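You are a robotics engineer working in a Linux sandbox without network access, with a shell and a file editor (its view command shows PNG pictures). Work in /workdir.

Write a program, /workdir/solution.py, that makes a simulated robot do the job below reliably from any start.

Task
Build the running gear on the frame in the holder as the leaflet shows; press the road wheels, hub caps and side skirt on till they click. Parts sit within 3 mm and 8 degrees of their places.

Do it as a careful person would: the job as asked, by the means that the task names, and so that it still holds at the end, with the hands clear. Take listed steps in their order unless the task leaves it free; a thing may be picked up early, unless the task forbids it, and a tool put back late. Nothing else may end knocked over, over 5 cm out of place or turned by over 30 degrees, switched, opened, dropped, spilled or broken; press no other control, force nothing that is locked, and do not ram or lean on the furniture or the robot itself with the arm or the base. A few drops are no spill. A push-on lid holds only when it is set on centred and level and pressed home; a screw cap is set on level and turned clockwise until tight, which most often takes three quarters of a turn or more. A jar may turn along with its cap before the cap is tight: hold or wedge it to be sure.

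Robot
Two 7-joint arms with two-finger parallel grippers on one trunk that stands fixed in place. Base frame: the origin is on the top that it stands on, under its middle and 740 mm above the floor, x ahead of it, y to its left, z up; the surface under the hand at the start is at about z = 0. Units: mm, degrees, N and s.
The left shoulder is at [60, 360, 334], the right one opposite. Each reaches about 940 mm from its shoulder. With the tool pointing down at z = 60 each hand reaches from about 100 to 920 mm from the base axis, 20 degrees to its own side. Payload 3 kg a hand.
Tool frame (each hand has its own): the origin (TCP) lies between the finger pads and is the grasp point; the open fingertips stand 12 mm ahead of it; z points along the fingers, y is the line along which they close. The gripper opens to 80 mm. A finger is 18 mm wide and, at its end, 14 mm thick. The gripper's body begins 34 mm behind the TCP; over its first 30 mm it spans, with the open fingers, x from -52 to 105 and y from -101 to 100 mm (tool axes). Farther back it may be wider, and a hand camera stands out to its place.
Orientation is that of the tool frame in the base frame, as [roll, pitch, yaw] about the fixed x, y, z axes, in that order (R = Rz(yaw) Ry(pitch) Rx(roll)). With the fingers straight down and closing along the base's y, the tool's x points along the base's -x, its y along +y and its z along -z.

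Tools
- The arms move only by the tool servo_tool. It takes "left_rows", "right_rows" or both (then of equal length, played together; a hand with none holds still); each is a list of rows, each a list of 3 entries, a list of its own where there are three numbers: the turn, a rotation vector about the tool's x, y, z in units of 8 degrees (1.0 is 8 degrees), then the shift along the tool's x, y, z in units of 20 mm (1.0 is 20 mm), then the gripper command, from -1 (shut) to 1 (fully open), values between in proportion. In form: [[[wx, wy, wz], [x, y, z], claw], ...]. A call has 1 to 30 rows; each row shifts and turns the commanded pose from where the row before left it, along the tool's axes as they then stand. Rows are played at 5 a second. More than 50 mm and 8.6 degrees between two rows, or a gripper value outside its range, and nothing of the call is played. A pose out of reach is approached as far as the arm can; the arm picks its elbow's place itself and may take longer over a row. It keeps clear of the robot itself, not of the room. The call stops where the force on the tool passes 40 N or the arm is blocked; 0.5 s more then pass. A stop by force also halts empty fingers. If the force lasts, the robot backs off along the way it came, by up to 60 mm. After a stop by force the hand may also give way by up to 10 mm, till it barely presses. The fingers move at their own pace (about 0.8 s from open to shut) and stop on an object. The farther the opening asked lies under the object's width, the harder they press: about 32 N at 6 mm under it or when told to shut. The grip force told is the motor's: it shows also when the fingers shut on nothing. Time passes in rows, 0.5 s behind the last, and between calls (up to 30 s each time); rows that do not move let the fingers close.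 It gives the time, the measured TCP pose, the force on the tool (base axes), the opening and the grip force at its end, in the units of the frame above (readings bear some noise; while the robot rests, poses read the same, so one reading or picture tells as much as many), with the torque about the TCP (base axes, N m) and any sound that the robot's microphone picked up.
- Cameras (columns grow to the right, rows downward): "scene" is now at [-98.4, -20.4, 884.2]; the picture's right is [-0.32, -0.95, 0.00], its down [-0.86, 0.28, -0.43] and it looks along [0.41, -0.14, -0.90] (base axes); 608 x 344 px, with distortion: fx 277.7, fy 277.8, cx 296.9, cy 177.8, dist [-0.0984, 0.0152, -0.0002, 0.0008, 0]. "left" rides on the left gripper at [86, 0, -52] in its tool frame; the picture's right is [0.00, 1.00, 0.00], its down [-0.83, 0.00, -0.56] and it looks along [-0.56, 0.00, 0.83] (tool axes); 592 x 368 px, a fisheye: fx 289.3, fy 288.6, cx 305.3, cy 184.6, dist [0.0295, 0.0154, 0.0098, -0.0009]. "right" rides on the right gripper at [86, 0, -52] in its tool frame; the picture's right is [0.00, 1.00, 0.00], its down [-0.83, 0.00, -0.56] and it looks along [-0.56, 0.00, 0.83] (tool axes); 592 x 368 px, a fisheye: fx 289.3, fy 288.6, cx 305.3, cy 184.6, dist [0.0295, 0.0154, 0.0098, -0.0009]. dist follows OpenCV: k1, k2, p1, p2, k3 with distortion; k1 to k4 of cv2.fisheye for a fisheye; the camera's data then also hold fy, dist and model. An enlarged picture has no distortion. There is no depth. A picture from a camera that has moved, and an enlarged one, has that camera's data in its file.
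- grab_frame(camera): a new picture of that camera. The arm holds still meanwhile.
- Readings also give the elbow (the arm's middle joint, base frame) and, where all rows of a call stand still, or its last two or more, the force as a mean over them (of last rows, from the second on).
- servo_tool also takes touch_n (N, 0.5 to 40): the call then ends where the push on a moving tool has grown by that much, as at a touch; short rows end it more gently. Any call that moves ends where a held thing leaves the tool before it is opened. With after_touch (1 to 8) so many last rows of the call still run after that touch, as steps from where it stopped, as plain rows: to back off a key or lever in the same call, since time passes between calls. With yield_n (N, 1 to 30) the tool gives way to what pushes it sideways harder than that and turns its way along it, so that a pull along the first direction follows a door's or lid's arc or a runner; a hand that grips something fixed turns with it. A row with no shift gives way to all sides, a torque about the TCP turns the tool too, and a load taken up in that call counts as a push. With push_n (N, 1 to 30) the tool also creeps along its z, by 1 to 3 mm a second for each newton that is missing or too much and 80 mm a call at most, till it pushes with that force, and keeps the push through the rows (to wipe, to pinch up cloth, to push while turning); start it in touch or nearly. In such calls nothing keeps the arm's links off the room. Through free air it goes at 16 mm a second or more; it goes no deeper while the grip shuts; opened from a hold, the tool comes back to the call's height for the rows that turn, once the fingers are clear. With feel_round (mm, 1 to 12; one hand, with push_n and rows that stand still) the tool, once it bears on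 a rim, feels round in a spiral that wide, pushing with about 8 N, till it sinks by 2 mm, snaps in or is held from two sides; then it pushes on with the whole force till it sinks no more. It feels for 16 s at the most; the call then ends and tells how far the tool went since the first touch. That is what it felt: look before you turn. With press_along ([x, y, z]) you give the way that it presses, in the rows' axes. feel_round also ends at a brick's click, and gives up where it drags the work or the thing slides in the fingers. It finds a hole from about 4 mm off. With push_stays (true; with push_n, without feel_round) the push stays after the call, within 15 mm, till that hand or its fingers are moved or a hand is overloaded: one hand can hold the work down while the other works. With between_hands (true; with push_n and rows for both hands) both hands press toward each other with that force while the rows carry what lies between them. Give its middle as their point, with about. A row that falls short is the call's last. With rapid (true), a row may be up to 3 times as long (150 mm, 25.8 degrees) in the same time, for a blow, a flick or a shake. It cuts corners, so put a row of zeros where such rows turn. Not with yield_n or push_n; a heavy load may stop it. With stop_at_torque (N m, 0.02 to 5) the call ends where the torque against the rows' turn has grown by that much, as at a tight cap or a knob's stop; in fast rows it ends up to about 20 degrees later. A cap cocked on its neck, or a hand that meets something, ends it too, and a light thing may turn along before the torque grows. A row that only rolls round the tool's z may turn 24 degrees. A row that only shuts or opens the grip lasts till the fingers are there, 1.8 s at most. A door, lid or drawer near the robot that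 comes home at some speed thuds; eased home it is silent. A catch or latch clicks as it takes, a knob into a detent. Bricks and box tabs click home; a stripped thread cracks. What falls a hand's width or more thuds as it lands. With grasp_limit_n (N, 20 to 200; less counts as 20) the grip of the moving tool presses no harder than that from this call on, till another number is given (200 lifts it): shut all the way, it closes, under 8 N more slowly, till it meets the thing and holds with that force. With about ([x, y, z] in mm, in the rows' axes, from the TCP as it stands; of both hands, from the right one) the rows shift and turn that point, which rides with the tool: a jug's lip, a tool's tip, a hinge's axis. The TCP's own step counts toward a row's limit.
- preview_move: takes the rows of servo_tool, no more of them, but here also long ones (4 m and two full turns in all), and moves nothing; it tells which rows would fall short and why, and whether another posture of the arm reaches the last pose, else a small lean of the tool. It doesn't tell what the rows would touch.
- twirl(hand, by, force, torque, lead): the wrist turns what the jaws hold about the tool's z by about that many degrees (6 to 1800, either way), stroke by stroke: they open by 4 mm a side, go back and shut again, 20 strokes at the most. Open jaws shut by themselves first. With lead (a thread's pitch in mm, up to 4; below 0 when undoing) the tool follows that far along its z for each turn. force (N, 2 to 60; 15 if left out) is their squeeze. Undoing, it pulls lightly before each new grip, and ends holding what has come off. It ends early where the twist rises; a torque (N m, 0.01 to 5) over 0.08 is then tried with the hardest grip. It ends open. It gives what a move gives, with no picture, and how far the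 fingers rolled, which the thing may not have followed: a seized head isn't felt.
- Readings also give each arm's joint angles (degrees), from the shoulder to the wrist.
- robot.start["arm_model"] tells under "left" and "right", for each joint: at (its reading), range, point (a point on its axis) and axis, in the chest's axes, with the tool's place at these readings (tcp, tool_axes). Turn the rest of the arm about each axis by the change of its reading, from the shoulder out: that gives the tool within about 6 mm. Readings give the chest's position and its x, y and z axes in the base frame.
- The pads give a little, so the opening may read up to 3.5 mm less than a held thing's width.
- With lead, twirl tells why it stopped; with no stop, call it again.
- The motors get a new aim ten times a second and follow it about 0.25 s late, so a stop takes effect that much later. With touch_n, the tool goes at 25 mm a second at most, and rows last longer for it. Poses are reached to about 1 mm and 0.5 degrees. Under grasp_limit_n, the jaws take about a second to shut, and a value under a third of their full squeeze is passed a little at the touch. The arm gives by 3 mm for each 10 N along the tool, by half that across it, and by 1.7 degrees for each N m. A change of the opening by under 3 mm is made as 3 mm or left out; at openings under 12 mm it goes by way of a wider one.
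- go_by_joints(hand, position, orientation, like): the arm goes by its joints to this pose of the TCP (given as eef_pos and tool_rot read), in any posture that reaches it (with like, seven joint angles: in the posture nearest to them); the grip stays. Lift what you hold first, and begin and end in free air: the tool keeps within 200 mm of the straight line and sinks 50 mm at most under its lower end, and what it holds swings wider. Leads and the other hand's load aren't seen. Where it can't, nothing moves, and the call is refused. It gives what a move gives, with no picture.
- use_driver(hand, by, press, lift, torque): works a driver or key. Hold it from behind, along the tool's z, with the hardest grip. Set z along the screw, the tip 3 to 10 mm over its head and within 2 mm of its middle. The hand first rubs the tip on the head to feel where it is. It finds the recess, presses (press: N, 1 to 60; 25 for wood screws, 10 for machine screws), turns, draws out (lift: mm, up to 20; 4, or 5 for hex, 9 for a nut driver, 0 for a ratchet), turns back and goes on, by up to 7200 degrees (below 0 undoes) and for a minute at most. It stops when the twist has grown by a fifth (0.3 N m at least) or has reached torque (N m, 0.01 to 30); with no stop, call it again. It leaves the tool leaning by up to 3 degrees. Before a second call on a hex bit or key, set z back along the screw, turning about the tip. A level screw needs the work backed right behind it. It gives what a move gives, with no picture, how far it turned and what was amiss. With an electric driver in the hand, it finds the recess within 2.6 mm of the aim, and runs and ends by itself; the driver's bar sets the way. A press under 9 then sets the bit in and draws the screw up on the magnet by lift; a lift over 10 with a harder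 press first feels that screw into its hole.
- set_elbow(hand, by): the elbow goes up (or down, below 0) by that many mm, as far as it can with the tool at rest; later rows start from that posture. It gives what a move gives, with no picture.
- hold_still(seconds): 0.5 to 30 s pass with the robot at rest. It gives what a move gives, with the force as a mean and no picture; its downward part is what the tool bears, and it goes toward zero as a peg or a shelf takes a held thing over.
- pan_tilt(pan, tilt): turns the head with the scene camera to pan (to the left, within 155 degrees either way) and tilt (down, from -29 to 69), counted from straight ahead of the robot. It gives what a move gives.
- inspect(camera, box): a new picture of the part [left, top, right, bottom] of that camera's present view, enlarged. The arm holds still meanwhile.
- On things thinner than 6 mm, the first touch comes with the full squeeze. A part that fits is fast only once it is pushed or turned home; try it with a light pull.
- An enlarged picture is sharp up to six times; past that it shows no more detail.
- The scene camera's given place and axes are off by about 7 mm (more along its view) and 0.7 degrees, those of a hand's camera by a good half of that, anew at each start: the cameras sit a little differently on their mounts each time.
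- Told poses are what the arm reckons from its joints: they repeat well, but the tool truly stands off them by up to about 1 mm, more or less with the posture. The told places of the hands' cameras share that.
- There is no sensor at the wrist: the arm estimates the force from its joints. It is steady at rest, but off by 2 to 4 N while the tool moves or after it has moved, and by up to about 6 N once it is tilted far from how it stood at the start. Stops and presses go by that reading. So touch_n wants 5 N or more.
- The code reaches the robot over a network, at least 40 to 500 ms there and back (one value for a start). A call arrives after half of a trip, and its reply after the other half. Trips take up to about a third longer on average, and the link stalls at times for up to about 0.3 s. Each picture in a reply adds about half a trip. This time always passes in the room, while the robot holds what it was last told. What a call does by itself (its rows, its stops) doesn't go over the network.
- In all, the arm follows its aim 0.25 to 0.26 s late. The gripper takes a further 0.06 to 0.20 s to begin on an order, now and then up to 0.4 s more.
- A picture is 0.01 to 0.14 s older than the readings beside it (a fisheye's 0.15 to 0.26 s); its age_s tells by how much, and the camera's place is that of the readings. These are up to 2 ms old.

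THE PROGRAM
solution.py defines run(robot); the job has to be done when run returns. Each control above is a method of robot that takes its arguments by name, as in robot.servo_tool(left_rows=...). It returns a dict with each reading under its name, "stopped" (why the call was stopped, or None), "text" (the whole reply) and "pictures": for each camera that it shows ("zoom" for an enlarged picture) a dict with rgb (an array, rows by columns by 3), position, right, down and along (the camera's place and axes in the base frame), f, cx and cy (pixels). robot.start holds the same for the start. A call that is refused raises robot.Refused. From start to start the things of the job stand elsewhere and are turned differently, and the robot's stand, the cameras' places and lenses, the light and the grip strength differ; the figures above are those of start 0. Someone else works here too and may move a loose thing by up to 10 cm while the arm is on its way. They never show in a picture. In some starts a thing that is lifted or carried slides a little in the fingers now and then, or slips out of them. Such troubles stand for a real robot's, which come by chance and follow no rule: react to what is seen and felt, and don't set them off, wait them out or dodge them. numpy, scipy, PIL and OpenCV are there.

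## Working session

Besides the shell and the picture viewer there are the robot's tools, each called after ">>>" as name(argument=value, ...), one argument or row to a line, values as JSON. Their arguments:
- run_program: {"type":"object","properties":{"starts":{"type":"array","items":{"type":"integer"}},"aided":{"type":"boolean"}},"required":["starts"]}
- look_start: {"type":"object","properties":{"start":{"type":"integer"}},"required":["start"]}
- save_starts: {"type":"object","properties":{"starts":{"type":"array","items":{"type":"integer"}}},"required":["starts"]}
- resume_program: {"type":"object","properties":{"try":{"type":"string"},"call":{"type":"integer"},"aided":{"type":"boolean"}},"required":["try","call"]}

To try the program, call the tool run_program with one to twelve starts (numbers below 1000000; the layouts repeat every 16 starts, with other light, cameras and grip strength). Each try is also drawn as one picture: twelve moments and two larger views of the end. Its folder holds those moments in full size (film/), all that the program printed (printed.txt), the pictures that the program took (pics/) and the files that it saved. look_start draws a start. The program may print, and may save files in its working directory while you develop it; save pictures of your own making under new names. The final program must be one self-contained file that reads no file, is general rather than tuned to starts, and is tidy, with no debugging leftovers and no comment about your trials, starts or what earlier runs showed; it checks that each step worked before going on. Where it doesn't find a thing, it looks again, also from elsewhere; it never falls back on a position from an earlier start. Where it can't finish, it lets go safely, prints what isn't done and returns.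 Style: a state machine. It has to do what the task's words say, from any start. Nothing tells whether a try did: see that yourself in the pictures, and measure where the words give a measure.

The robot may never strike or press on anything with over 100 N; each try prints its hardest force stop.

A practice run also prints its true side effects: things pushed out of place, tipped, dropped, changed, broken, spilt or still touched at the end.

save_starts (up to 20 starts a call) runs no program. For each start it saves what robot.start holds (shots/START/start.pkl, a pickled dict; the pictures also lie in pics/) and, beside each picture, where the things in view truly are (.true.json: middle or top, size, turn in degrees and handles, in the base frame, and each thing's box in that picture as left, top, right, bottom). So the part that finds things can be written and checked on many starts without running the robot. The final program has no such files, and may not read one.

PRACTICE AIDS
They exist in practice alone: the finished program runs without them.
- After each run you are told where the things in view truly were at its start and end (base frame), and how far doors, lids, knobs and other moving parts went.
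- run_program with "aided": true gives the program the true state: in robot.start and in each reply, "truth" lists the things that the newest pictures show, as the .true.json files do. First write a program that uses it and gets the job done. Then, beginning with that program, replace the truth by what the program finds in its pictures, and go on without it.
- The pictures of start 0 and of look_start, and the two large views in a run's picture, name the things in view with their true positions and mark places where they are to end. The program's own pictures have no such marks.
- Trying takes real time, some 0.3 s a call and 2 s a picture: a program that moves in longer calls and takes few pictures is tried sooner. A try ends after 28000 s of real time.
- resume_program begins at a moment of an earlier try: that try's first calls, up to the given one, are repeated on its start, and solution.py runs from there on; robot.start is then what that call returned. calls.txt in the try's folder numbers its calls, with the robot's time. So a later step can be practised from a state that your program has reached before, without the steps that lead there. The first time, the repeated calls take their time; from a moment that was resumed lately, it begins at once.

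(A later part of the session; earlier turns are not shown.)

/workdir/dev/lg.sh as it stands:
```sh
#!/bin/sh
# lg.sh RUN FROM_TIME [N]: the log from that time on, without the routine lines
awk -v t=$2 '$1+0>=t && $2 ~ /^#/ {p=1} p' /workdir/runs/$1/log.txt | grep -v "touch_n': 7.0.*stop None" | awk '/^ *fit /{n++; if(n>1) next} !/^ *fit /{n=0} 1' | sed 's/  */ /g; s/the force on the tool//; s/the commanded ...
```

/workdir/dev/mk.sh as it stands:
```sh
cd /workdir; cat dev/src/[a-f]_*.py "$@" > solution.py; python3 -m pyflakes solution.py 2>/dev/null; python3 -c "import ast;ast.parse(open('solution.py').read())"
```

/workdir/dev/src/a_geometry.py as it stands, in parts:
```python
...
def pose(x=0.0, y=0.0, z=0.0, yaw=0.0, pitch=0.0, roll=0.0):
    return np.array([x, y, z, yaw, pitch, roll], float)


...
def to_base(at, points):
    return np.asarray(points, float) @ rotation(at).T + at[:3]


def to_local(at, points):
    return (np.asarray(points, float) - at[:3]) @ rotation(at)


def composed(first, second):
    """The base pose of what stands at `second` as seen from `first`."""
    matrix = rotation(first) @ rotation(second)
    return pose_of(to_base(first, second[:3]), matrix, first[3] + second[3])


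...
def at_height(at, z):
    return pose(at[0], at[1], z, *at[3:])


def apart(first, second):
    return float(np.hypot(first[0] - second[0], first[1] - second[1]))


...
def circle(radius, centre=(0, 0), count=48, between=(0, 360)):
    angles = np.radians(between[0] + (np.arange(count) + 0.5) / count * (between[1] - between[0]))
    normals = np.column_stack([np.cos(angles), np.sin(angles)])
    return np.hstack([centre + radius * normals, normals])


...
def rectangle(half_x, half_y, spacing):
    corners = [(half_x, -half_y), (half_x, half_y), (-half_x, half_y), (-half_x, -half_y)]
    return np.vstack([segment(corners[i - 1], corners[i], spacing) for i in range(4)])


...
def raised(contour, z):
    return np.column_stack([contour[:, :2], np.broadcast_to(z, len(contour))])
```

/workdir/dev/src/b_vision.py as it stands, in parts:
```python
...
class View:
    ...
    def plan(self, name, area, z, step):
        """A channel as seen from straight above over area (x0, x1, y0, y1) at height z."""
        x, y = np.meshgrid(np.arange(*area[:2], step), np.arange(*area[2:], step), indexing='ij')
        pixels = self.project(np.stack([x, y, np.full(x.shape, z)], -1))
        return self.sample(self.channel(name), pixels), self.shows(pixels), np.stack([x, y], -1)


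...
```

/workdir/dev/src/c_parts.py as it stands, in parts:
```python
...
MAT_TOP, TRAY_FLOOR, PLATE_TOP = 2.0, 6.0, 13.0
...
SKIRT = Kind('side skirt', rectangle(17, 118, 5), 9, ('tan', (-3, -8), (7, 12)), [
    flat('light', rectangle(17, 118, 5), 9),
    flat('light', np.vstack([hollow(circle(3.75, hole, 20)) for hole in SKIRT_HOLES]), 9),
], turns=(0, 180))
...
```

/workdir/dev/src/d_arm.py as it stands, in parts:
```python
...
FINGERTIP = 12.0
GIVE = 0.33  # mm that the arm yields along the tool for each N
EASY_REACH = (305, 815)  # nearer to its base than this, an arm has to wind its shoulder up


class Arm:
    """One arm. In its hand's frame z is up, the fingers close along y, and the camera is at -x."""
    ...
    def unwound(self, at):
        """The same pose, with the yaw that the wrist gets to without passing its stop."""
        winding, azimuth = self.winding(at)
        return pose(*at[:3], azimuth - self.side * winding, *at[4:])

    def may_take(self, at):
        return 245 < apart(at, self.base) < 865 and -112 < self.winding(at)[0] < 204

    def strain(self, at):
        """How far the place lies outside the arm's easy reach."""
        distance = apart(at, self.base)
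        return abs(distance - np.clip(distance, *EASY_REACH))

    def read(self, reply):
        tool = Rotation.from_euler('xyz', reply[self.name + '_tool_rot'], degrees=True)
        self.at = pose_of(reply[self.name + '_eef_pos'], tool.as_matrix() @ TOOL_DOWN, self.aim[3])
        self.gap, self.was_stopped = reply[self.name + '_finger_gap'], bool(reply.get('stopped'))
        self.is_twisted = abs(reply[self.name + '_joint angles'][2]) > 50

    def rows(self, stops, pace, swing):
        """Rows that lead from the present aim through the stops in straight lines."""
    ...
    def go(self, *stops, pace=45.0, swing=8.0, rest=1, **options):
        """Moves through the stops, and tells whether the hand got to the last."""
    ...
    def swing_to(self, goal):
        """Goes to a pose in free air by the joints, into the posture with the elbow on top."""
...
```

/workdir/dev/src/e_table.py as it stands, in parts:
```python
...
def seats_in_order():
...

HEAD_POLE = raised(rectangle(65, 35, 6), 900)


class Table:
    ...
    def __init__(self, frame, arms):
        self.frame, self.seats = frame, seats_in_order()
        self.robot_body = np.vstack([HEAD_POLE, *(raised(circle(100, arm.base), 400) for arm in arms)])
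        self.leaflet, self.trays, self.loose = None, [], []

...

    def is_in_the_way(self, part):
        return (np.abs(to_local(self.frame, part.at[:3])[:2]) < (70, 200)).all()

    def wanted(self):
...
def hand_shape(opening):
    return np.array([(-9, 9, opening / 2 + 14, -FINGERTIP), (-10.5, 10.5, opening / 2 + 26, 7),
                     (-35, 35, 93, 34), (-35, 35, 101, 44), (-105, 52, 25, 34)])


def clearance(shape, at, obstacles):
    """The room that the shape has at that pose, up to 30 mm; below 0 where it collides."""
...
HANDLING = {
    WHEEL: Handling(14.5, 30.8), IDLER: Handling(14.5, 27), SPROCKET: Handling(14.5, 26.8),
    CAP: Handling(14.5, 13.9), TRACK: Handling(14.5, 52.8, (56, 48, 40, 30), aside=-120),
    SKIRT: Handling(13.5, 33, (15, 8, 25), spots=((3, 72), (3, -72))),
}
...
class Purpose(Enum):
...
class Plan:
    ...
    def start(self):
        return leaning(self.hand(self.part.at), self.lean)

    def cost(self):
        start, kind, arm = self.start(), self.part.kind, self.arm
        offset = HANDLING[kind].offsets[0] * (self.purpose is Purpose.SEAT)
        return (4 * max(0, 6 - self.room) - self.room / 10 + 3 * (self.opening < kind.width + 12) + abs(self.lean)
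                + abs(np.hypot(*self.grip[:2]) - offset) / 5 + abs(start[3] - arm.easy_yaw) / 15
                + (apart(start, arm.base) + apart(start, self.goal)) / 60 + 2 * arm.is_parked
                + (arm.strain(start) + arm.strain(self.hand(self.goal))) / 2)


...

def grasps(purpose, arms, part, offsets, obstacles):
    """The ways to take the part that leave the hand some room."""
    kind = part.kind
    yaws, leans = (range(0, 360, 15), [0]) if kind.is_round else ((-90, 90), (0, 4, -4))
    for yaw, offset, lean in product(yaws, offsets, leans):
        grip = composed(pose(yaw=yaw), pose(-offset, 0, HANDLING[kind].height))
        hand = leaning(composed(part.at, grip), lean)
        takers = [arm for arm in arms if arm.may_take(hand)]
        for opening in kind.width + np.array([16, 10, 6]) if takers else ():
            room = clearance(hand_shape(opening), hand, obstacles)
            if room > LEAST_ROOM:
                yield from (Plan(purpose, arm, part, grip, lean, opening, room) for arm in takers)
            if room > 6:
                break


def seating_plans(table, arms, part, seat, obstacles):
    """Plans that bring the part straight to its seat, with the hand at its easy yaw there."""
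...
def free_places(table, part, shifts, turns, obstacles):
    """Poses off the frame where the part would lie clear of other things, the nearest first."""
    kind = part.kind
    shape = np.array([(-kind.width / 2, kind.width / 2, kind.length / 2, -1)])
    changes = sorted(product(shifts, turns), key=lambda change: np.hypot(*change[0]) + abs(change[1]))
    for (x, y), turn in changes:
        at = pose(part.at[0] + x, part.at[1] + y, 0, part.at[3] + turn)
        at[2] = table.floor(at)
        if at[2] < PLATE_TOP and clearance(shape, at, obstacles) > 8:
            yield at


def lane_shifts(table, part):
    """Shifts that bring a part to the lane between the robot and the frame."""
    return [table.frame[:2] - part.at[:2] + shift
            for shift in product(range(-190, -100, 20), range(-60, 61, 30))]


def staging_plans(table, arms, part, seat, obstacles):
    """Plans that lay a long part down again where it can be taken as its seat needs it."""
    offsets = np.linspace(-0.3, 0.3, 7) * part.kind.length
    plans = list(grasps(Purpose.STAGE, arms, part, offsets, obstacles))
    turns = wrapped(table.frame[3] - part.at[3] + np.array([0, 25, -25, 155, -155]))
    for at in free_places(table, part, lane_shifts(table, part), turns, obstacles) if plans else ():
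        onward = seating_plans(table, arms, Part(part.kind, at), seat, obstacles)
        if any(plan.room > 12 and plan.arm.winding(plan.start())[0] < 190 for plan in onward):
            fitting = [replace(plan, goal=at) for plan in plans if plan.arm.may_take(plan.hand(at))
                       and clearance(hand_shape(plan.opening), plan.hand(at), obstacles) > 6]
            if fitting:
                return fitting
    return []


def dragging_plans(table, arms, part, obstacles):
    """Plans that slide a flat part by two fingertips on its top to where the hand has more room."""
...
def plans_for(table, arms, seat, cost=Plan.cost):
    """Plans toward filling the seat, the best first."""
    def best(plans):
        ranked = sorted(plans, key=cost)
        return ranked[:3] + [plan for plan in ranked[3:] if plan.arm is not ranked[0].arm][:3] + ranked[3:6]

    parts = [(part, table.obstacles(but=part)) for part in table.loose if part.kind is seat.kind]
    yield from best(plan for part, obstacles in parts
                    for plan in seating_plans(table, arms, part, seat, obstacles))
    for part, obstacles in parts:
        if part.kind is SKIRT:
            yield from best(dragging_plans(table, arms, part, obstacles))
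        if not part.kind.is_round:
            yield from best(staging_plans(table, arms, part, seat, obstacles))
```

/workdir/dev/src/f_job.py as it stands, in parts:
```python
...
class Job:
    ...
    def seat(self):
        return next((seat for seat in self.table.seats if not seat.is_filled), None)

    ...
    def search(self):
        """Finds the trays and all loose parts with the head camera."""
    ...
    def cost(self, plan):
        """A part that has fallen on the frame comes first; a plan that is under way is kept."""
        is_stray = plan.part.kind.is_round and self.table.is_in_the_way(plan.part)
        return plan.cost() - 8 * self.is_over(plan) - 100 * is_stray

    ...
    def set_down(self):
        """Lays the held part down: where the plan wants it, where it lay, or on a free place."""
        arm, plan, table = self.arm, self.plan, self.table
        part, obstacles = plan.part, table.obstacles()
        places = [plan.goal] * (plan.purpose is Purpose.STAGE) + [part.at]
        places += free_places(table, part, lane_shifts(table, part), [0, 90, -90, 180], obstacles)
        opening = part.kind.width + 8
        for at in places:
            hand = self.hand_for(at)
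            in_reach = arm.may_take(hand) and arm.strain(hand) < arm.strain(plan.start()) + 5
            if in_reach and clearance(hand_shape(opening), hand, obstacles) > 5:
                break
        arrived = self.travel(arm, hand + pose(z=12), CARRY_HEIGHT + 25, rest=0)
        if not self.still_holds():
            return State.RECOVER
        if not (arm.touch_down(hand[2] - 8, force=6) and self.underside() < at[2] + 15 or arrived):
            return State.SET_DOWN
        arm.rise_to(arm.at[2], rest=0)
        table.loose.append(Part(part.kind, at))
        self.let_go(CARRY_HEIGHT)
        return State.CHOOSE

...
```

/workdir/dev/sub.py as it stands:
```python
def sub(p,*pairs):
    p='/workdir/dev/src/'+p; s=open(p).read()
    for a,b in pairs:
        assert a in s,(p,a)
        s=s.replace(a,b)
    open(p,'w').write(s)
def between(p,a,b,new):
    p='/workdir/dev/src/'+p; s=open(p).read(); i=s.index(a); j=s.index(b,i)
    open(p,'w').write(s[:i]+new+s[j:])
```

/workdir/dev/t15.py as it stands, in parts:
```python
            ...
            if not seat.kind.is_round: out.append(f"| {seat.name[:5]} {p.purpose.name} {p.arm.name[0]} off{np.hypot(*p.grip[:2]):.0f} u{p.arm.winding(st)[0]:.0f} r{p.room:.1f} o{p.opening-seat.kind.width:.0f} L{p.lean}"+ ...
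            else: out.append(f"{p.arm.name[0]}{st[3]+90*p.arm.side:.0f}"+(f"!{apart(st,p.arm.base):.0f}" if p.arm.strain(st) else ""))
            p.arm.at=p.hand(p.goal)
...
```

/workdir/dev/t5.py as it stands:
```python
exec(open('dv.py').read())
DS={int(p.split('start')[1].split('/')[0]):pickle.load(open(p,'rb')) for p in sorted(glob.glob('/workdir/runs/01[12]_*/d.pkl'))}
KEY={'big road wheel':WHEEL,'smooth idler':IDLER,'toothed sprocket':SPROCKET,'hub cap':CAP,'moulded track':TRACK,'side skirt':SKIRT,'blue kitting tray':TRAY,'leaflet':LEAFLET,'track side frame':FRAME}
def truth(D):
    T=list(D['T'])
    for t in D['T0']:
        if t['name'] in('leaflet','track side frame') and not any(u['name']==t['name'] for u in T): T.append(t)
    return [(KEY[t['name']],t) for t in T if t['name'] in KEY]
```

View /workdir/pics/a.png

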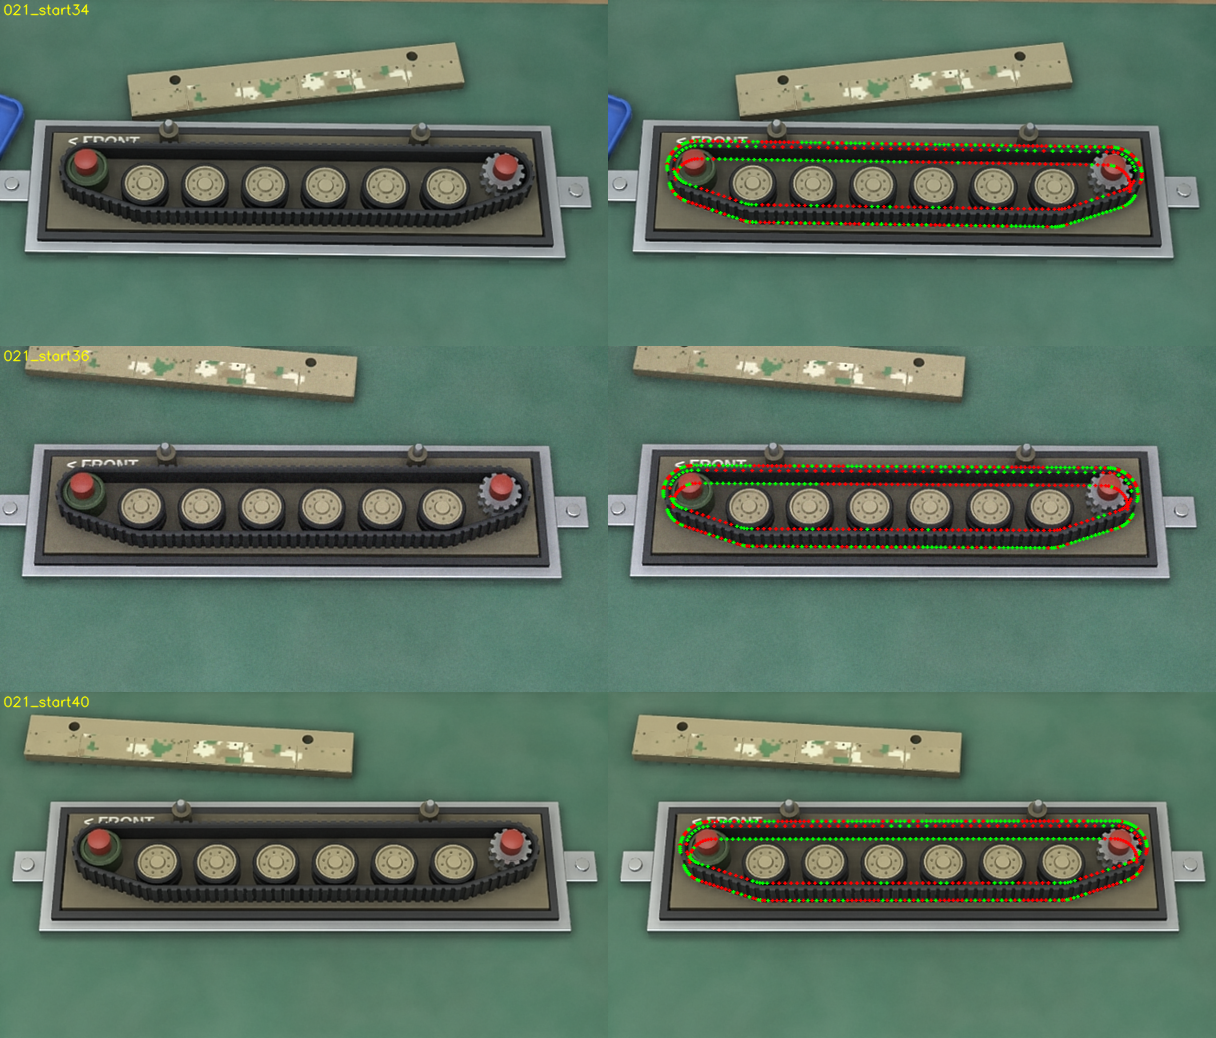

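```bash
cd /workdir/dev; cat > e21.py <<'E'


def run(robot):
    L, R = Arm(robot, 'left'), Arm(robot, 'right')
    L.swing_to(pose(400, 380, 450, -90)); R.swing_to(pose(400, -380, 450, 90))
    L.go(pose(350, 0, 450, -90), pose(350, 0, 100, -90))
    def test(a, *stops):
        t = robot.preview_move(**{a.name + '_rows': a.rows(stops, 100.0, 25.0)})['text']
        if 'every row is in reach' in t: return 'ok'
        import re
        m = re.search(r'row \d+: (.*?); short by ([\d.]+)', t)
        return (m.group(1).split()[-1][:2] + str(int(float(m.group(2))))) if m else t[:60]
    def study(tag):
        print(tag)
        for r in (135, 156):
            for az in (0, 27, 55):
                x, y = 60 + r * np.cos(np.radians(az)), -360 + r * np.sin(np.radians(az))
                out = []
                for dy in (-30, 0, 30):
                    for pitch in (0, -12, -24):
                        g = L.unwound(pose(x, y, 20, az + 180 + dy, pitch))
                        out.append(test(L, at_height(g, 100), g))
                    out.append('|')
                print(r, az, ' '.join(out))
    study('parked 400,-380')
    R.swing_to(pose(300, -560, 450, 90)); study('parked 300,-560')
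    R.swing_to(pose(560, -380, 520, 90)); study('parked 560,-380,520')
    L.go(pose(350, 0, 450, -90), pose(400, 380, 450, -90))
    R.go(pose(350, 0, 450, 90), pose(350, 0, 100, 90))
    print('near arm')
    for r in (156, 190, 220, 245, 270):
        for az in (-15, 27):
            x, y = 60 + r * np.cos(np.radians(az)), -360 + r * np.sin(np.radians(az))
            out = []
            for w in (0, 90, 180):
                for pitch in ((0, 12, 24) if w == 0 else (0,) if w == 90 else (0, -12, -24)):
                    g = R.unwound(pose(x, y, 20, az + w, pitch))
                    out.append(test(R, pose(380, -200, 100, *g[3:]), at_height(g, 75), g))
                out.append('|')
            print(r, az, ' '.join(out))
E
python3 - <<'E'
exec(open('dv.py').read())
print(to_base(pose(pitch=12),(0,0,207)))
E
sh mk.sh dev/e21.py
```

```text
[ 43.04   0.   202.48]
```

>>> run_program(
  starts=[42],
)

```text
start 42: the program ran to its end; ended at 68 s after 239 calls; force stops 1, the hardest at 56 N; side effects: none; picture: runs/022_start42/film.png
truly, at the start (base frame, mm): smooth idler middle [437.0, 356.0, 14.0], turned -100.0 degrees; toothed sprocket middle [315.0, -369.0, 14.0], turned -93.0 degrees; moulded track middle [120.0, 72.0, 9.0], turned 85.0 degrees; big road wheel middle [306.0, 307.0, 14.0], turned -100.0 degrees; big road wheel middle [385.0, 292.0, 14.0], turned -100.0 degrees; big road wheel middle [463.0, 277.0, 14.0], turned -100.0 degrees; big road wheel middle [199.0, -290.0, 14.0], turned -93.0 degrees; big road wheel middle [279.0, -295.0, 14.0], turned -93.0 degrees; big road wheel middle [359.0, -300.0, 14.0], turned -93.0 degrees; hub cap middle [359.0, 370.0, 11.0], turned -100.0 degrees; side skirt middle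 [427.0, -96.0, 6.0], turned 104.0 degrees; leaflet middle [597.0, -30.0, 133.0], turned -92.0 degrees; blue kitting tray middle [391.0, 327.0, 7.0], turned -100.0 degrees; track side frame middle [330.0, -10.0, 25.0], turned -90.0 degrees
truly, at the end (base frame, mm): smooth idler middle [437.0, 356.0, 14.0], turned -100.0 degrees; toothed sprocket middle [315.0, -369.0, 14.0], turned -93.0 degrees; moulded track middle [120.0, 72.0, 9.0], turned 85.0 degrees; big road wheel middle [306.0, 307.0, 14.0], turned -100.0 degrees; big road wheel middle [385.0, 292.0, 14.0], turned -100.0 degrees; big road wheel middle [463.0, 277.0, 14.0], turned -100.0 degrees; big road wheel middle [199.0, -290.0, 14.0], turned -93.0 degrees; big road wheel middle [279.0, -295.0, 14.0], turned -93.0 degrees; big road wheel middle [359.0, -300.0, 14.0], turned -93.0 degrees; hub cap middle [359.0, 370.0, 11.0], turned -100.0 degrees; side skirt middle [427.0, -96.0, 6.0], turned 104.0 degrees; track side frame middle [330.0, -10.0, 25.0], turned -90.0 degrees; leaflet middle [597.0, -30.0, 133.0], turned -92.0 degrees; blue kitting tray middle [391.0, 327.0, 7.0], turned -100.0 degrees; blue kitting tray middle [277.0, -331.0, 7.0], turned -93.0 degrees
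parked 400,-380
135 0 ar44 bo80 bo69 | ar49 ar11 ok | ar54 ar12 bo69 |
135 27 bo27 bo80 bo71 | bo26 bo80 ok | bo27 bo80 bo71 |
135 55 ar27 bo80 bo71 | ar27 bo80 ok | ar28 bo80 bo71 |
156 0 ar9 ok ok | ar11 ok ok | ar12 ok ok |
156 27 bo65 ok ok | bo65 ok ok | bo65 ok ok |
156 55 ar7 ok ok | ar7 ok ok | ar7 ok ok |
parked 300,-560
135 0 ar61 ar52 ar26 | ar65 ar33 ok | ar61 ar25 bo70 |
135 27 ar50 ar19 ar5 | ar50 ar5 ok | ar50 bo8 bo71 |
135 55 ar59 ar12 bo71 | ar59 ar14 ok | ar59 ar20 bo72 |
156 0 ar51 ar34 ok | ar54 ar21 ok | ar48 ar12 ok |
156 27 ar20 ok ok | ar21 ok ok | ar22 ok ok |
156 55 ar38 ok ok | ar38 ok ok | ar38 ok ok |
parked 560,-380,520
135 0 ar52 ar18 bo70 | ar55 bo80 ok | ar61 ar23 bo70 |
135 27 bo27 bo8 bo72 | bo27 bo4 ok | bo27 bo8 bo71 |
135 55 ar35 bo6 bo71 | ar35 bo80 ok | ar35 ar6 bo72 |
156 0 ar17 ok ok | ar22 ok ok | ar12 ok ok |
156 27 bo71 ok ok | bo75 ok ok | ar5 ok ok |
156 55 ar14 ok ok | ar14 ok ok | ar14 ok ok |
near arm
156 -15 sh56 bo14 bo25 | sh56 | sh56 bo14 sh50 |
156 27 sh31 sh56 sh9 | sh31 | sh61 sh17 sh36 |
190 -15 bo35 bo58 ok | bo35 | bo35 sh70 ok |
190 27 sh62 sh21 ok | sh62 | sh9 sh50 ok |
220 -15 sh82 ok ok | sh82 | sh11 sh35 ok |
220 27 sh31 ok ok | sh31 | sh64 sh18 ok |
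245 -15 sh8 ok ok | ok | sh71 ok ok |
245 27 sh4 ok ok | sh4 | sh37 ok ok |
270 -15 ok ok ok | ok | sh30 ok ok |
270 27 ok ok ok | ok | sh11 ok ok |
```

```bash
cd /workdir/dev; python3 - <<'E'
exec(open('sub.py').read())
sub('d_arm.py',
("EASY_REACH = (305, 815)  # nearer to its base than this, an arm has to wind its shoulder up\n",
 "\n# Where the wrist moves freely: its distance from its own base, and the least from the other's.\nWRIST = (0, 0, 207)\nEASY_REACH, BERTH = (300, 788), 178\n"),
("return 245 < apart(at, self.base) < 865 and -112","return self.strain(at) < 35 and -112"),
("""        \"\"\"How far the place lies outside the arm's easy reach.\"\"\"
        distance = apart(at, self.base)
        return abs(distance - np.clip(distance, *EASY_REACH))
""","""        \"\"\"How far the hand's pose takes the wrist out of its easy reach.\"\"\"
        wrist = to_base(at, WRIST)
        own, other = apart(wrist, self.base), apart(wrist, self.base * (1, -1))
        return max(0, EASY_REACH[0] - own, own - EASY_REACH[1], BERTH - other)
"""))
sub('e_table.py',
("HEAD_POLE = raised(rectangle(65, 35, 6), 900)\n","""HEAD_POLE = rectangle(65, 35, 6)


def robot_body(arms):
    bases = np.vstack([circle(100, arm.base) for arm in arms])
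    return np.vstack([*(raised(HEAD_POLE, z) for z in (60, 120, 250, 900)),
                      *(raised(bases, z) for z in (60, 120, 250, 400))])
"""),
("""        self.frame, self.seats = frame, seats_in_order()
        self.robot_body = np.vstack([HEAD_POLE, *(raised(circle(100, arm.base), 400) for arm in arms)])
""","""        self.frame, self.seats, self.robot_body = frame, seats_in_order(), robot_body(arms)
"""),
("""    def is_in_the_way(self, part):
        return (np.abs(to_local(self.frame, part.at[:3])[:2]) < (70, 200)).all()
""","""    def is_at_frame(self, at):
        return (np.abs(to_local(self.frame, at[:3])[:2]) < (70, 200)).all()
"""),
("""                + (arm.strain(start) + arm.strain(self.hand(self.goal))) / 2)""",
"""                + (arm.strain(start) + arm.strain(self.hand(self.goal))) / 2
                + 5 * (self.purpose is not Purpose.SEAT) + abs(self.grip[4]) / 4)"""),
("def grasps(purpose, arms, part, offsets, obstacles):","def grasps(purpose, arms, part, offsets, obstacles, pitches=(0,)):"),
("""    for yaw, offset, lean in product(yaws, offsets, leans):
        grip = composed(pose(yaw=yaw), pose(-offset, 0, HANDLING[kind].height))
""","""    for yaw, offset, lean, pitch in product(yaws, offsets, leans, pitches):
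        tips = pose(-offset, 0, HANDLING[kind].height - FINGERTIP + abs(pitch) / 9, pitch=pitch)
        grip = composed(pose(yaw=yaw), composed(tips, pose(z=FINGERTIP)))
"""),
("abs(np.hypot(*self.grip[:2]) - offset) / 5","abs(abs(self.grip[1]) - offset) / 5"),
("""def staging_plans(""",'''def table_shifts(table, part):
    """Shifts that bring a part to places all round the frame."""
    return [table.frame[:2] - part.at[:2] + shift
            for shift in product(range(-190, 100, 20), range(-380, 381, 20))]


def fetching_plans(table, arms, part, obstacles):
    """Plans that take a small part with a pitched hand, and lay it down within easy reach."""
    roomy = np.array([(-45, 45, 45, 14), (-25, 25, 25, 1)])
    for arm in arms:
        plans = list(grasps(Purpose.STAGE, [arm], part, [0], obstacles, (12, -12, 20, -20)))
        for at in free_places(table, part, table_shifts(table, part), [0], obstacles) if plans else ():
            around = to_base(at, raised(circle(25, count=6), 0))
            if clearance(roomy, at, obstacles) > 0 and not any(arm.strain(pose(*spot)) for spot in around):
                yield from (replace(plan, goal=at) for plan in plans if plan.may_end(at, obstacles))
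                break


def staging_plans('''),
("""            fitting = [replace(plan, goal=at) for plan in plans if plan.arm.may_take(plan.hand(at))
                       and clearance(hand_shape(plan.opening), plan.hand(at), obstacles) > 6]
""","""            fitting = [replace(plan, goal=at) for plan in plans if plan.may_end(at, obstacles)]
"""),
("""    def cost(self):
""","""    def may_end(self, at, obstacles):
        hand = self.hand(at)
        return self.arm.may_take(hand) and clearance(hand_shape(self.opening), hand, obstacles) > 6

    def cost(self):
"""),
("if at[2] < PLATE_TOP and clearance","if not table.is_at_frame(at) and clearance"),
)
between('e_table.py',"    parts = [(part, table.obstacles(but=part))","@@END" if 0 else "        if not part.kind.is_round:\n            yield from best(staging_plans",'''    parts = [(part, table.obstacles(but=part)) for part in table.loose if part.kind is seat.kind]
    direct = []
    for part, obstacles in parts:
        plans = list(seating_plans(table, arms, part, seat, obstacles))
        if part.kind.is_round and all(plan.arm.strain(plan.start()) for plan in plans):
            plans += fetching_plans(table, arms, part, obstacles)
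        direct += plans
    yield from best(direct)
    for part, obstacles in parts:
        if part.kind is SKIRT:
            yield from best(dragging_plans(table, arms, part, obstacles))
''')
sub('e_table.py',("""        if not part.kind.is_round:
            yield from best(staging_plans""","""        if part.kind.is_round:
            yield from best(fetching_plans(table, arms, part, obstacles))
        else:
            yield from best(staging_plans"""))
sub('f_job.py',("self.table.is_in_the_way(plan.part)","self.table.is_at_frame(plan.part.at)"),
("free_places(table, part, lane_shifts(table, part), [0, 90, -90, 180], obstacles)","free_places(table, part, lane_shifts(table, part), [0, 90, -90, 180], obstacles)"))
s=open('t15.py').read()
s=s.replace('''if p.arm.strain(st) else "")''','''if p.arm.strain(st) else "")+(f"[F p{p.grip[4]:.0f} r{p.room:.0f} d{np.round((p.goal-p.part.at)[:2]).astype(int).tolist()}]" if p.purpose is Purpose.STAGE else "")''')
open('t15.py','w').write(s)
E
python3 t15.py | sed 's/NONE rear hub cap//; s/-0 /0 /g'
```

```text
0 l0 l0!296 r0 r0 r0 r60[F p-20 r7 d[96, 29]] r15 r0 l0!298 r0  | track SEAT l off56 u203 r19.5 o16 L0 | side  DRAG r off8 u-27 r22.0 o46 L0 d[-16, 0, -7] | side  SEAT r off15 u57 r6.6 o6 L-4 2.8
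1 l0 l0 r0 r0 r0!284 r0 r0 l0 r0 r0 | track SEAT r off56 u198 r21.6 o16 L0 | side  DRAG r off8 u-33 r22.9 o46 L0 d[-20, 0, -8] | side  STAGE r off0 u48 r7.2 o16 L-4 d[-231, 5, -25] | side  SEAT r off15 u182 r17.2 o16 L0 2.1
2 l0 l0 r0 r0 r0 r0 r0 l0 r0 r-15 | track STAGE l off0 u16 r19.9 o16 L0 d[58, 14, 7] | track SEAT l off56 u18 r24.0 o16 L0 | side  SEAT r off25 u64 r3.3 o6 L0 1.0
3 l0 l0 l0 r0 r0 l0 r0 l0 l0 r15[F p-12 r30 d[50, 11]] r0 | track SEAT r off56 u24 r4.0 o16 L0 | side  SEAT l off15 u28 r7.0 o16 L0 1.5
4 l0 r0 r0 r0 r0 r0 r0 r0 r0 r45 | track SEAT l off56 u178 r25.6 o16 L0 | side  DRAG l off8 u-30 r15.0 o46 L0 d[-26, 0, 5] | side  SEAT l off15 u55 r6.7 o6 L0 1.5
5 r0 l0 l0 r-15 l0 r0 r0 l0 l0 l0 | track SEAT l off56 u11 r29.5 o16 L0 | side  DRAG l off0 u-48 r15.0 o46 L0 d[10, 0, -6] | side  SEAT l off15 u50 r6.4 o10 L4 1.3
6 l0 l0 l0 r0 l0 l-30 r0 l0 l15  | track SEAT l off56 u199 r30.0 o16 L0 | side  DRAG l off8 u-39 r18.0 o46 L0 d[-38, 0, 2] | side  SEAT l off15 u48 r7.1 o6 L0 1.5
7 l0 l0 l0 r0 l0 l-15 l0 l0 l0 l-45 | track SEAT l off56 u190 r15.5 o16 L0 | side  DRAG l off0 u-44 r21.0 o46 L0 d[-14, 0, -7] | side  SEAT l off15 u53 r6.2 o6 L4 1.4
8 l0 r0 r0 l0 l-30 r30 l0 l0!280 r-45 l-60 | track SEAT l off56 u32 r23.9 o16 L0 | side  SEAT r off15 u41 r3.3 o16 L-4 1.1
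9 r0 r0 l0!297 l0 l0 r0 r0 l-0!297 r0  | track SEAT r off56 u32 r29.5 o16 L0 | side  DRAG r off8 u-45 r15.0 o46 L0 d[-14, 0, 2] | side  STAGE r off24 u48 r7.4 o16 L-4 d[-231, 13, -25] | side  SEAT r off15 u180 r17.5 o16 L0 2.2
10 r0 l0 l0 l0 r0 l-45[F p-12 r7 d[41, 40]] l-15 l0 l0 l0!299  | track SEAT r off56 u183 r29.1 o16 L0 | side  STAGE r off0 u68 r3.1 o16 L-4 d[-227, 26, 11] | side  SEAT l off15 u173 r17.5 o16 L0 3.5
11 l0 l0 r0 r0 r0!284 r0 r0 l0 r0 r0 | track SEAT r off56 u23 r25.5 o16 L0 | side  DRAG r off8 u-37 r15.0 o46 L0 d[-20, 0, 3] | side  SEAT r off15 u56 r4.0 o6 L-4 1.9
12 l0 l0!297 r0 r0 l0 r0 r0 l0 l0!279[F p-12 r28 d[49, 13]] l0 l-15 | track SEAT r off56 u26 r10.8 o16 L0 | side  DRAG r off8 u-36 r15.0 o46 L0 d[-30, 0, -5] | side  SEAT r off15 u49 r7.5 o6 L0 3.4
13 r0 l0 l0 l0 l0 l-30 l0 l0 l0 l-45 | track SEAT l off56 u179 r27.1 o16 L0 | side  DRAG l off8 u-39 r15.0 o46 L0 d[-16, 0, -6] | side  STAGE l off0 u56 r6.7 o6 L0 d[-221, 12, -25] | side  SEAT r off15 u178 r17.5 o16 L0 4.0
14 r0 l0 r0 l0 r30 l-30[F p-12 r8 d[52, 15]] l-30 l0 l0 r0 l-60 | track SEAT l off48 u-3 r26.5 o16 L0 | side  SEAT r off25 u42 r4.7 o16 L-4 3.0
15 r0 l0 l0!291 l0 l-30[F p-12 r16 d[35, 21]] l-15 r0 l0 l0 l-15[F p-20 r19 d[82, -15]] l0 l-60!715 | track SEAT l off56 u-4 r21.3 o16 L0 | side  DRAG l off8 u-36 r20.5 o46 L0 d[-32, 0, 3] | side  SEAT l off15 u51 r5.5 o6 L0 4.1
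```

```bash
cd /workdir/dev; grep -B3 -A2 "passed its limit" ../runs/021_start34/log.txt | sed 's/  */ /g' | cut -c1-190; grep "track" ../runs/021_start34/log.txt | grep choose | cut -c1-200; echo; ./lg.sh 021_start41 488 40 | cut -c1-200
python3 - <<'E'
exec(open('sub.py').read())
sub('e_table.py',("abs(abs(self.grip[1]) - offset) / 5","abs(np.hypot(*self.grip[:2]) - offset) / 5"))
E
cat t18.py | head -30
```

```text
 #43 {'touch_n': 9} pos [369.5 -39.4 31.4] F [-1.6 0.7 2.9] gap 30.9 heard None stop None
 75.3 #42-43 insert -> PRESS at [369.5 -39.4 31.4 -89.9 0. 0. ] gap 30.9 tw 0 part-seat [ 0.3 -0.3 1.3]
 #44 {'push_n': 25} pos [369.7 -39.6 30.1] F [-6.2 8.1 22.9] gap 30.8 heard snap stop None
 #45 {} pos [369.3 -39.5 30.1] F [-2.2 2. 0.4] gap 30.8 heard None stop stopped in row 2 (left hand): the force on the tool passed its limit at 40 N (the readings are from after the 
 78.4 #43-45 press -> RELEASE at [369.3 -39.5 30.1 -90.1 -0.2 0.1] gap 30.8 tw 0 part-seat [ 0.1 -0.4 -0. ]
 82.2 #45-48 release -> CHECK at [368.7 -38.8 84.9 -90. -0.2 0.1] gap 39.8 tw 0
 348.8 #254-257 choose -> APPROACH track SEAT left part [ 131.3 -103.7    2.    -7.1] start [138.3 -48.1  17.5 -97.1   0.   -4. ] open 69 room 30.0 goal [373.6 -60.6  14.    0. ]
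 354.2 #259-260 choose -> GRASP track SEAT left part [ 132.4 -103.5    2.    -7.1] start [139.2 -47.9  17.5 -97.1   0.   -4. ] open 69 room 30.0 goal [373.6 -60.6  14.    0. ]

 492.8 #299-301 approach -> CHOOSE side[495.3 37.7 2. 178.2]
 492.8 #301-302 choose -> DRAG side skirt DRAG left part [495.3 37.7 2. 178.2] start [495.3 37.7 23. -1.8 0. 0. ] open 80 room 15.0 goal [481.3 37.7 2. 180. ]
 #305 {'touch_n': 7.0} pos [496.2 37.4 22.4] F [-0.7 0.2 -0.2] gap 79.9 heard None stop row 4 (left hand):  changed by as much as was asked; 
 #306 {'push_n': 8} pos [481.1 37.4 22.6] F [2. 1.8 7.3] gap 79.9 heard None stop None
 503.3 #302-308 drag -> CHOOSE at [479.6 37.7 74.2 0.1 -0.2 0. ] gap 79.9 tw 0
 503.3 #308-309 choose -> APPROACH side skirt STAGE left part [481.3 37.7 2. 180. ] start [481.3 14.1 16.5 -90. 0. 4. ] open 50 room 7.4 goal [250.3 49.9 2. 155. ]
 508.6 #309-311 approach -> CHOOSE side[480.8 38.6 2. 179.9]
 508.6 #311-312 choose -> GRASP side skirt STAGE left part [480.8 38.6 2. 179.9] start [480.8 15. 16.5 -90.1 0. 4. ] open 50 room 6.8 goal [250.3 49.9 2. 155. ]
 517.0 #312-316 grasp -> CARRY at [480.5 15. 17.3 -90. 0.1 4.2] gap 33.3 tw 0 part-seat [ 81.4 48.2 -30.9]
 520.0 #316-317 carry -> SET_DOWN at [ 239.8 28.1 99. -115. 0.2 -0. ] gap 33.3 tw 1 part-seat [-150.4 59.1 50.8]
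 #319 {'touch_n': 6} pos [239.8 28.2 18.3] F [ 1. 0.8 -1.2] gap 33.3 heard None stop row 5 (left hand):  changed by as much as was asked; 
 529.2 #317-323 set_down -> CHOOSE at [ 239.8 27.7 74.6 -114.9 -0.1 0.2] gap 42.2 tw 1
 538.1 #323-328 choose -> APPROACH side skirt SEAT right part [250.3 49.9 2. 155. ] start [256.6 63.5 15.5 245. 0. 0. ] open 50 room 17.5 goal [400.3 -10.1 33. -0. ]
 544.3 #328-330 approach -> CHOOSE side[249.6 47.6 2. 155. ]
 544.3 #330-331 choose -> GRASP side skirt SEAT right part [249.6 47.6 2. 155. ] start [255.9 61.2 15.5 245. 0. 0. ] open 50 room 17.5 goal [400.3 -10.1 33. -0. ]
 551.8 #331-335 grasp -> CARRY at [255.8 60.9 15.7 245. 0.1 0.1] gap 33.3 tw 0 part-seat [-150.9 58. -31. ]
 557.7 #335-336 carry -> ALIGN at [400.2 -24.8 100.3 90. -0.1 -0.2] gap 33.3 tw 0 part-seat [-0.1 0.9 53.6]
 fit side skirt guess [ 15. 0. -13.7 -90. 0. 0. ] -> [13.92, -0.96, -14.97, -90.28, -0.15, 0.0] sup 0.72 inview 0.57
 567.5 #336-344 align -> INSERT at [399.5 -24.4 58.5 90.5 -0.1 -0.2] gap 33.3 tw 0 part-seat [ 0. 0.2 10.6]
 #345 {'touch_n': 9} pos [399.8 -24.4 48.6] F [0.9 0.1 1.4] gap 33.3 heard None stop None
 569.5 #344-345 insert -> PRESS at [399.8 -24.4 48.6 90.3 0. 0. ] gap 33.3 tw 0 part-seat [0.3 0.1 0.6]
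 #346 {'push_n': 25} pos [400.1 -24.1 47.2] F [-3.2 -3.7 23.3] gap 33.3 heard snap stop None
 573.3 #345-347 press -> RELEASE at [400.1 -24.1 47.2 90.4 -0.2 -0.1] gap 33.3 tw 0 part-seat [ 0.6 0.5 -0.7]
 578.4 #347-350 release -> CHECK at [399.5 -24.5 83.3 90.4 0.2 -0.1] gap 42.5 tw 0
 fit side skirt guess [400.3 -10.1 33. -0. 0. 0. ] -> [400.47, -9.98, 33.04, 0.2, 0.0, 0.0] sup 0.99 inview 1.00
 583.0 #350-353 check -> CHOOSE at [ 399. -380.2 449.7 90. -0.1 -0.1] gap 42.5 tw 0
 583.0 #353-353 choose -> INSPECT SEAT right part [249.6 47.6 2. 155. ] start [255.9 61.2 15.5 245. 0. 0. ] open 50 room 17.5 goal [400.3 -10.1 33. -0. ]
 fit road wheel guess [369.3 9.9 15. -0. 0. 0. ] -> [369.23, 10.02, 15.26, -0.02, 0.0, 0.0] sup 1.00 inview 1.00
 583.0 #353-354 inspect -> WITHDRAW at [ 399. -380.2 449.7 90. -0.1 -0.1] gap 42.5 tw 0
 583.0 #354-354 withdraw -> END at [ 399. -380.2 449.7 90. -0.1 -0.1] gap 42.5 tw 0
exec(open('/workdir/dev/dv.py').read())
import re
num=lambda s: np.array([float(x) for x in re.findall(r'-?\d+\.?\d*',s)])
def cases(run,kindname):
    # in-hand zoom pictures with the in-hand pose that the press revealed
    zs=[os.path.basename(f)[:-4] for f in sorted(glob.glob(f'/workdir/runs/{run}/pics/*zoom.png'))]
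    zs=[z for z in zs if json.load(open(f'/workdir/runs/{run}/pics/{z}.json'))['position'][2]<300]
    k=-1; out=[]; fits=[]
    for l in open(f'/workdir/runs/{run}/log.txt'):
        if 'choose ->' in l: arm=l.split(' part')[0].split()[-1]; fits=[]
        m=re.match(r'\s+fit (.*) guess (\[.*\]) -> (\[.*\]) sup (\S+)',l)
        if m: fits.append((float(m[4])-abs(num(m[3])[4])/100,num(m[2]),num(m[3]),m[1]))
        if ' align ->' in l and fits and fits[-1][3] not in('track','side skirt'): k+=1; f=max(fits[-4:],key=lambda f:f[0])
        if 'carry -> ALIGN' in l: hand=num(l.split(' at ')[1].split('gap')[0])
        if 'press -> RELEASE' in l and fits and fits[-1][3]==kindname:
            at=num(l.split(' at ')[1].split('gap')[0]); d=num(l.split('part-seat')[1])
            c,s=np.cos(np.radians(at[3])),np.sin(np.radians(at[3]))
            out.append((run,zs[k],arm,hand,f[1],f[2][:3]-[c*d[0]+s*d[1],-s*d[0]+c*d[1],d[2]]))
    return out
def test(kind,CS,spread=(5,2,1.5,3,1.5,0),name=None):
    R=[];ims=[]
    for run,z,arm,hand,g,true,v in CS:
        ih=lambda w: composed(w*(1,1,1,0,1,0),pose(yaw=w[3]))
        w,s,_=fit_thing(v,kind,g,spread,3,None,lambda w: composed(hand,ih(w)))
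        R.append([*(w[:3]-true),w[2]-g[2],w[4],s]); ims.append(draw(v,kind.edges,composed(hand,ih(w)),1,360,.3))
    R=np.array(R); print('  mean',R.mean(0),'sd',R.std(0))
    if name: sheet(ims,4,name,rot=False)
def get(kindname,runs):
    return [(*c,View(load(c[0],c[1]),*cal(c[0])[c[2]][1:])) for r in runs for c in cases(r,kindname)]
if __name__=='__main__':
```

```bash
cd /workdir; ls runs/021_start34/film | head -20; grep -n "grasp -> CARRY" runs/021_start34/log.txt | tail -2 | cut -c1-120; ls runs/021_start34/pics | tail -32 | grep png | tr '\n' ' '; grep -n "POLE\|pole" dev/*.py | cut -c1-160 | head
```

```text
00_0s.png
01_25s.png
02_49s.png
03_71s.png
04_93s.png
05_116s.png
06_147s.png
07_187s.png
08_233s.png
09_276s.png
10_342s.png
11_410s.png
200: 361.4 #260-264 grasp -> CARRY at [139.4 -48.4  17.5 -96.9  -0.1  -4.1] gap 53.1 tw 0 part-seat [-242.6  -43.8  -11.
219: 391.9 #281-285 grasp -> CARRY at [467.9 -89.3  16.5  97.4   0.   -0.1] gap 33.3 tw 0 part-seat [ 65.6  -3.4 -31. ]
218_left.png 226_zoom.png 240_left.png 246_right.png 258_zoom.png 267_right.png 270_right.png 279_zoom.png 291_right.png 296_left.png 304_left.png 316_zoom.png 319_right.png 326_right.png 339_zoom.png 340_zoom.png 
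```

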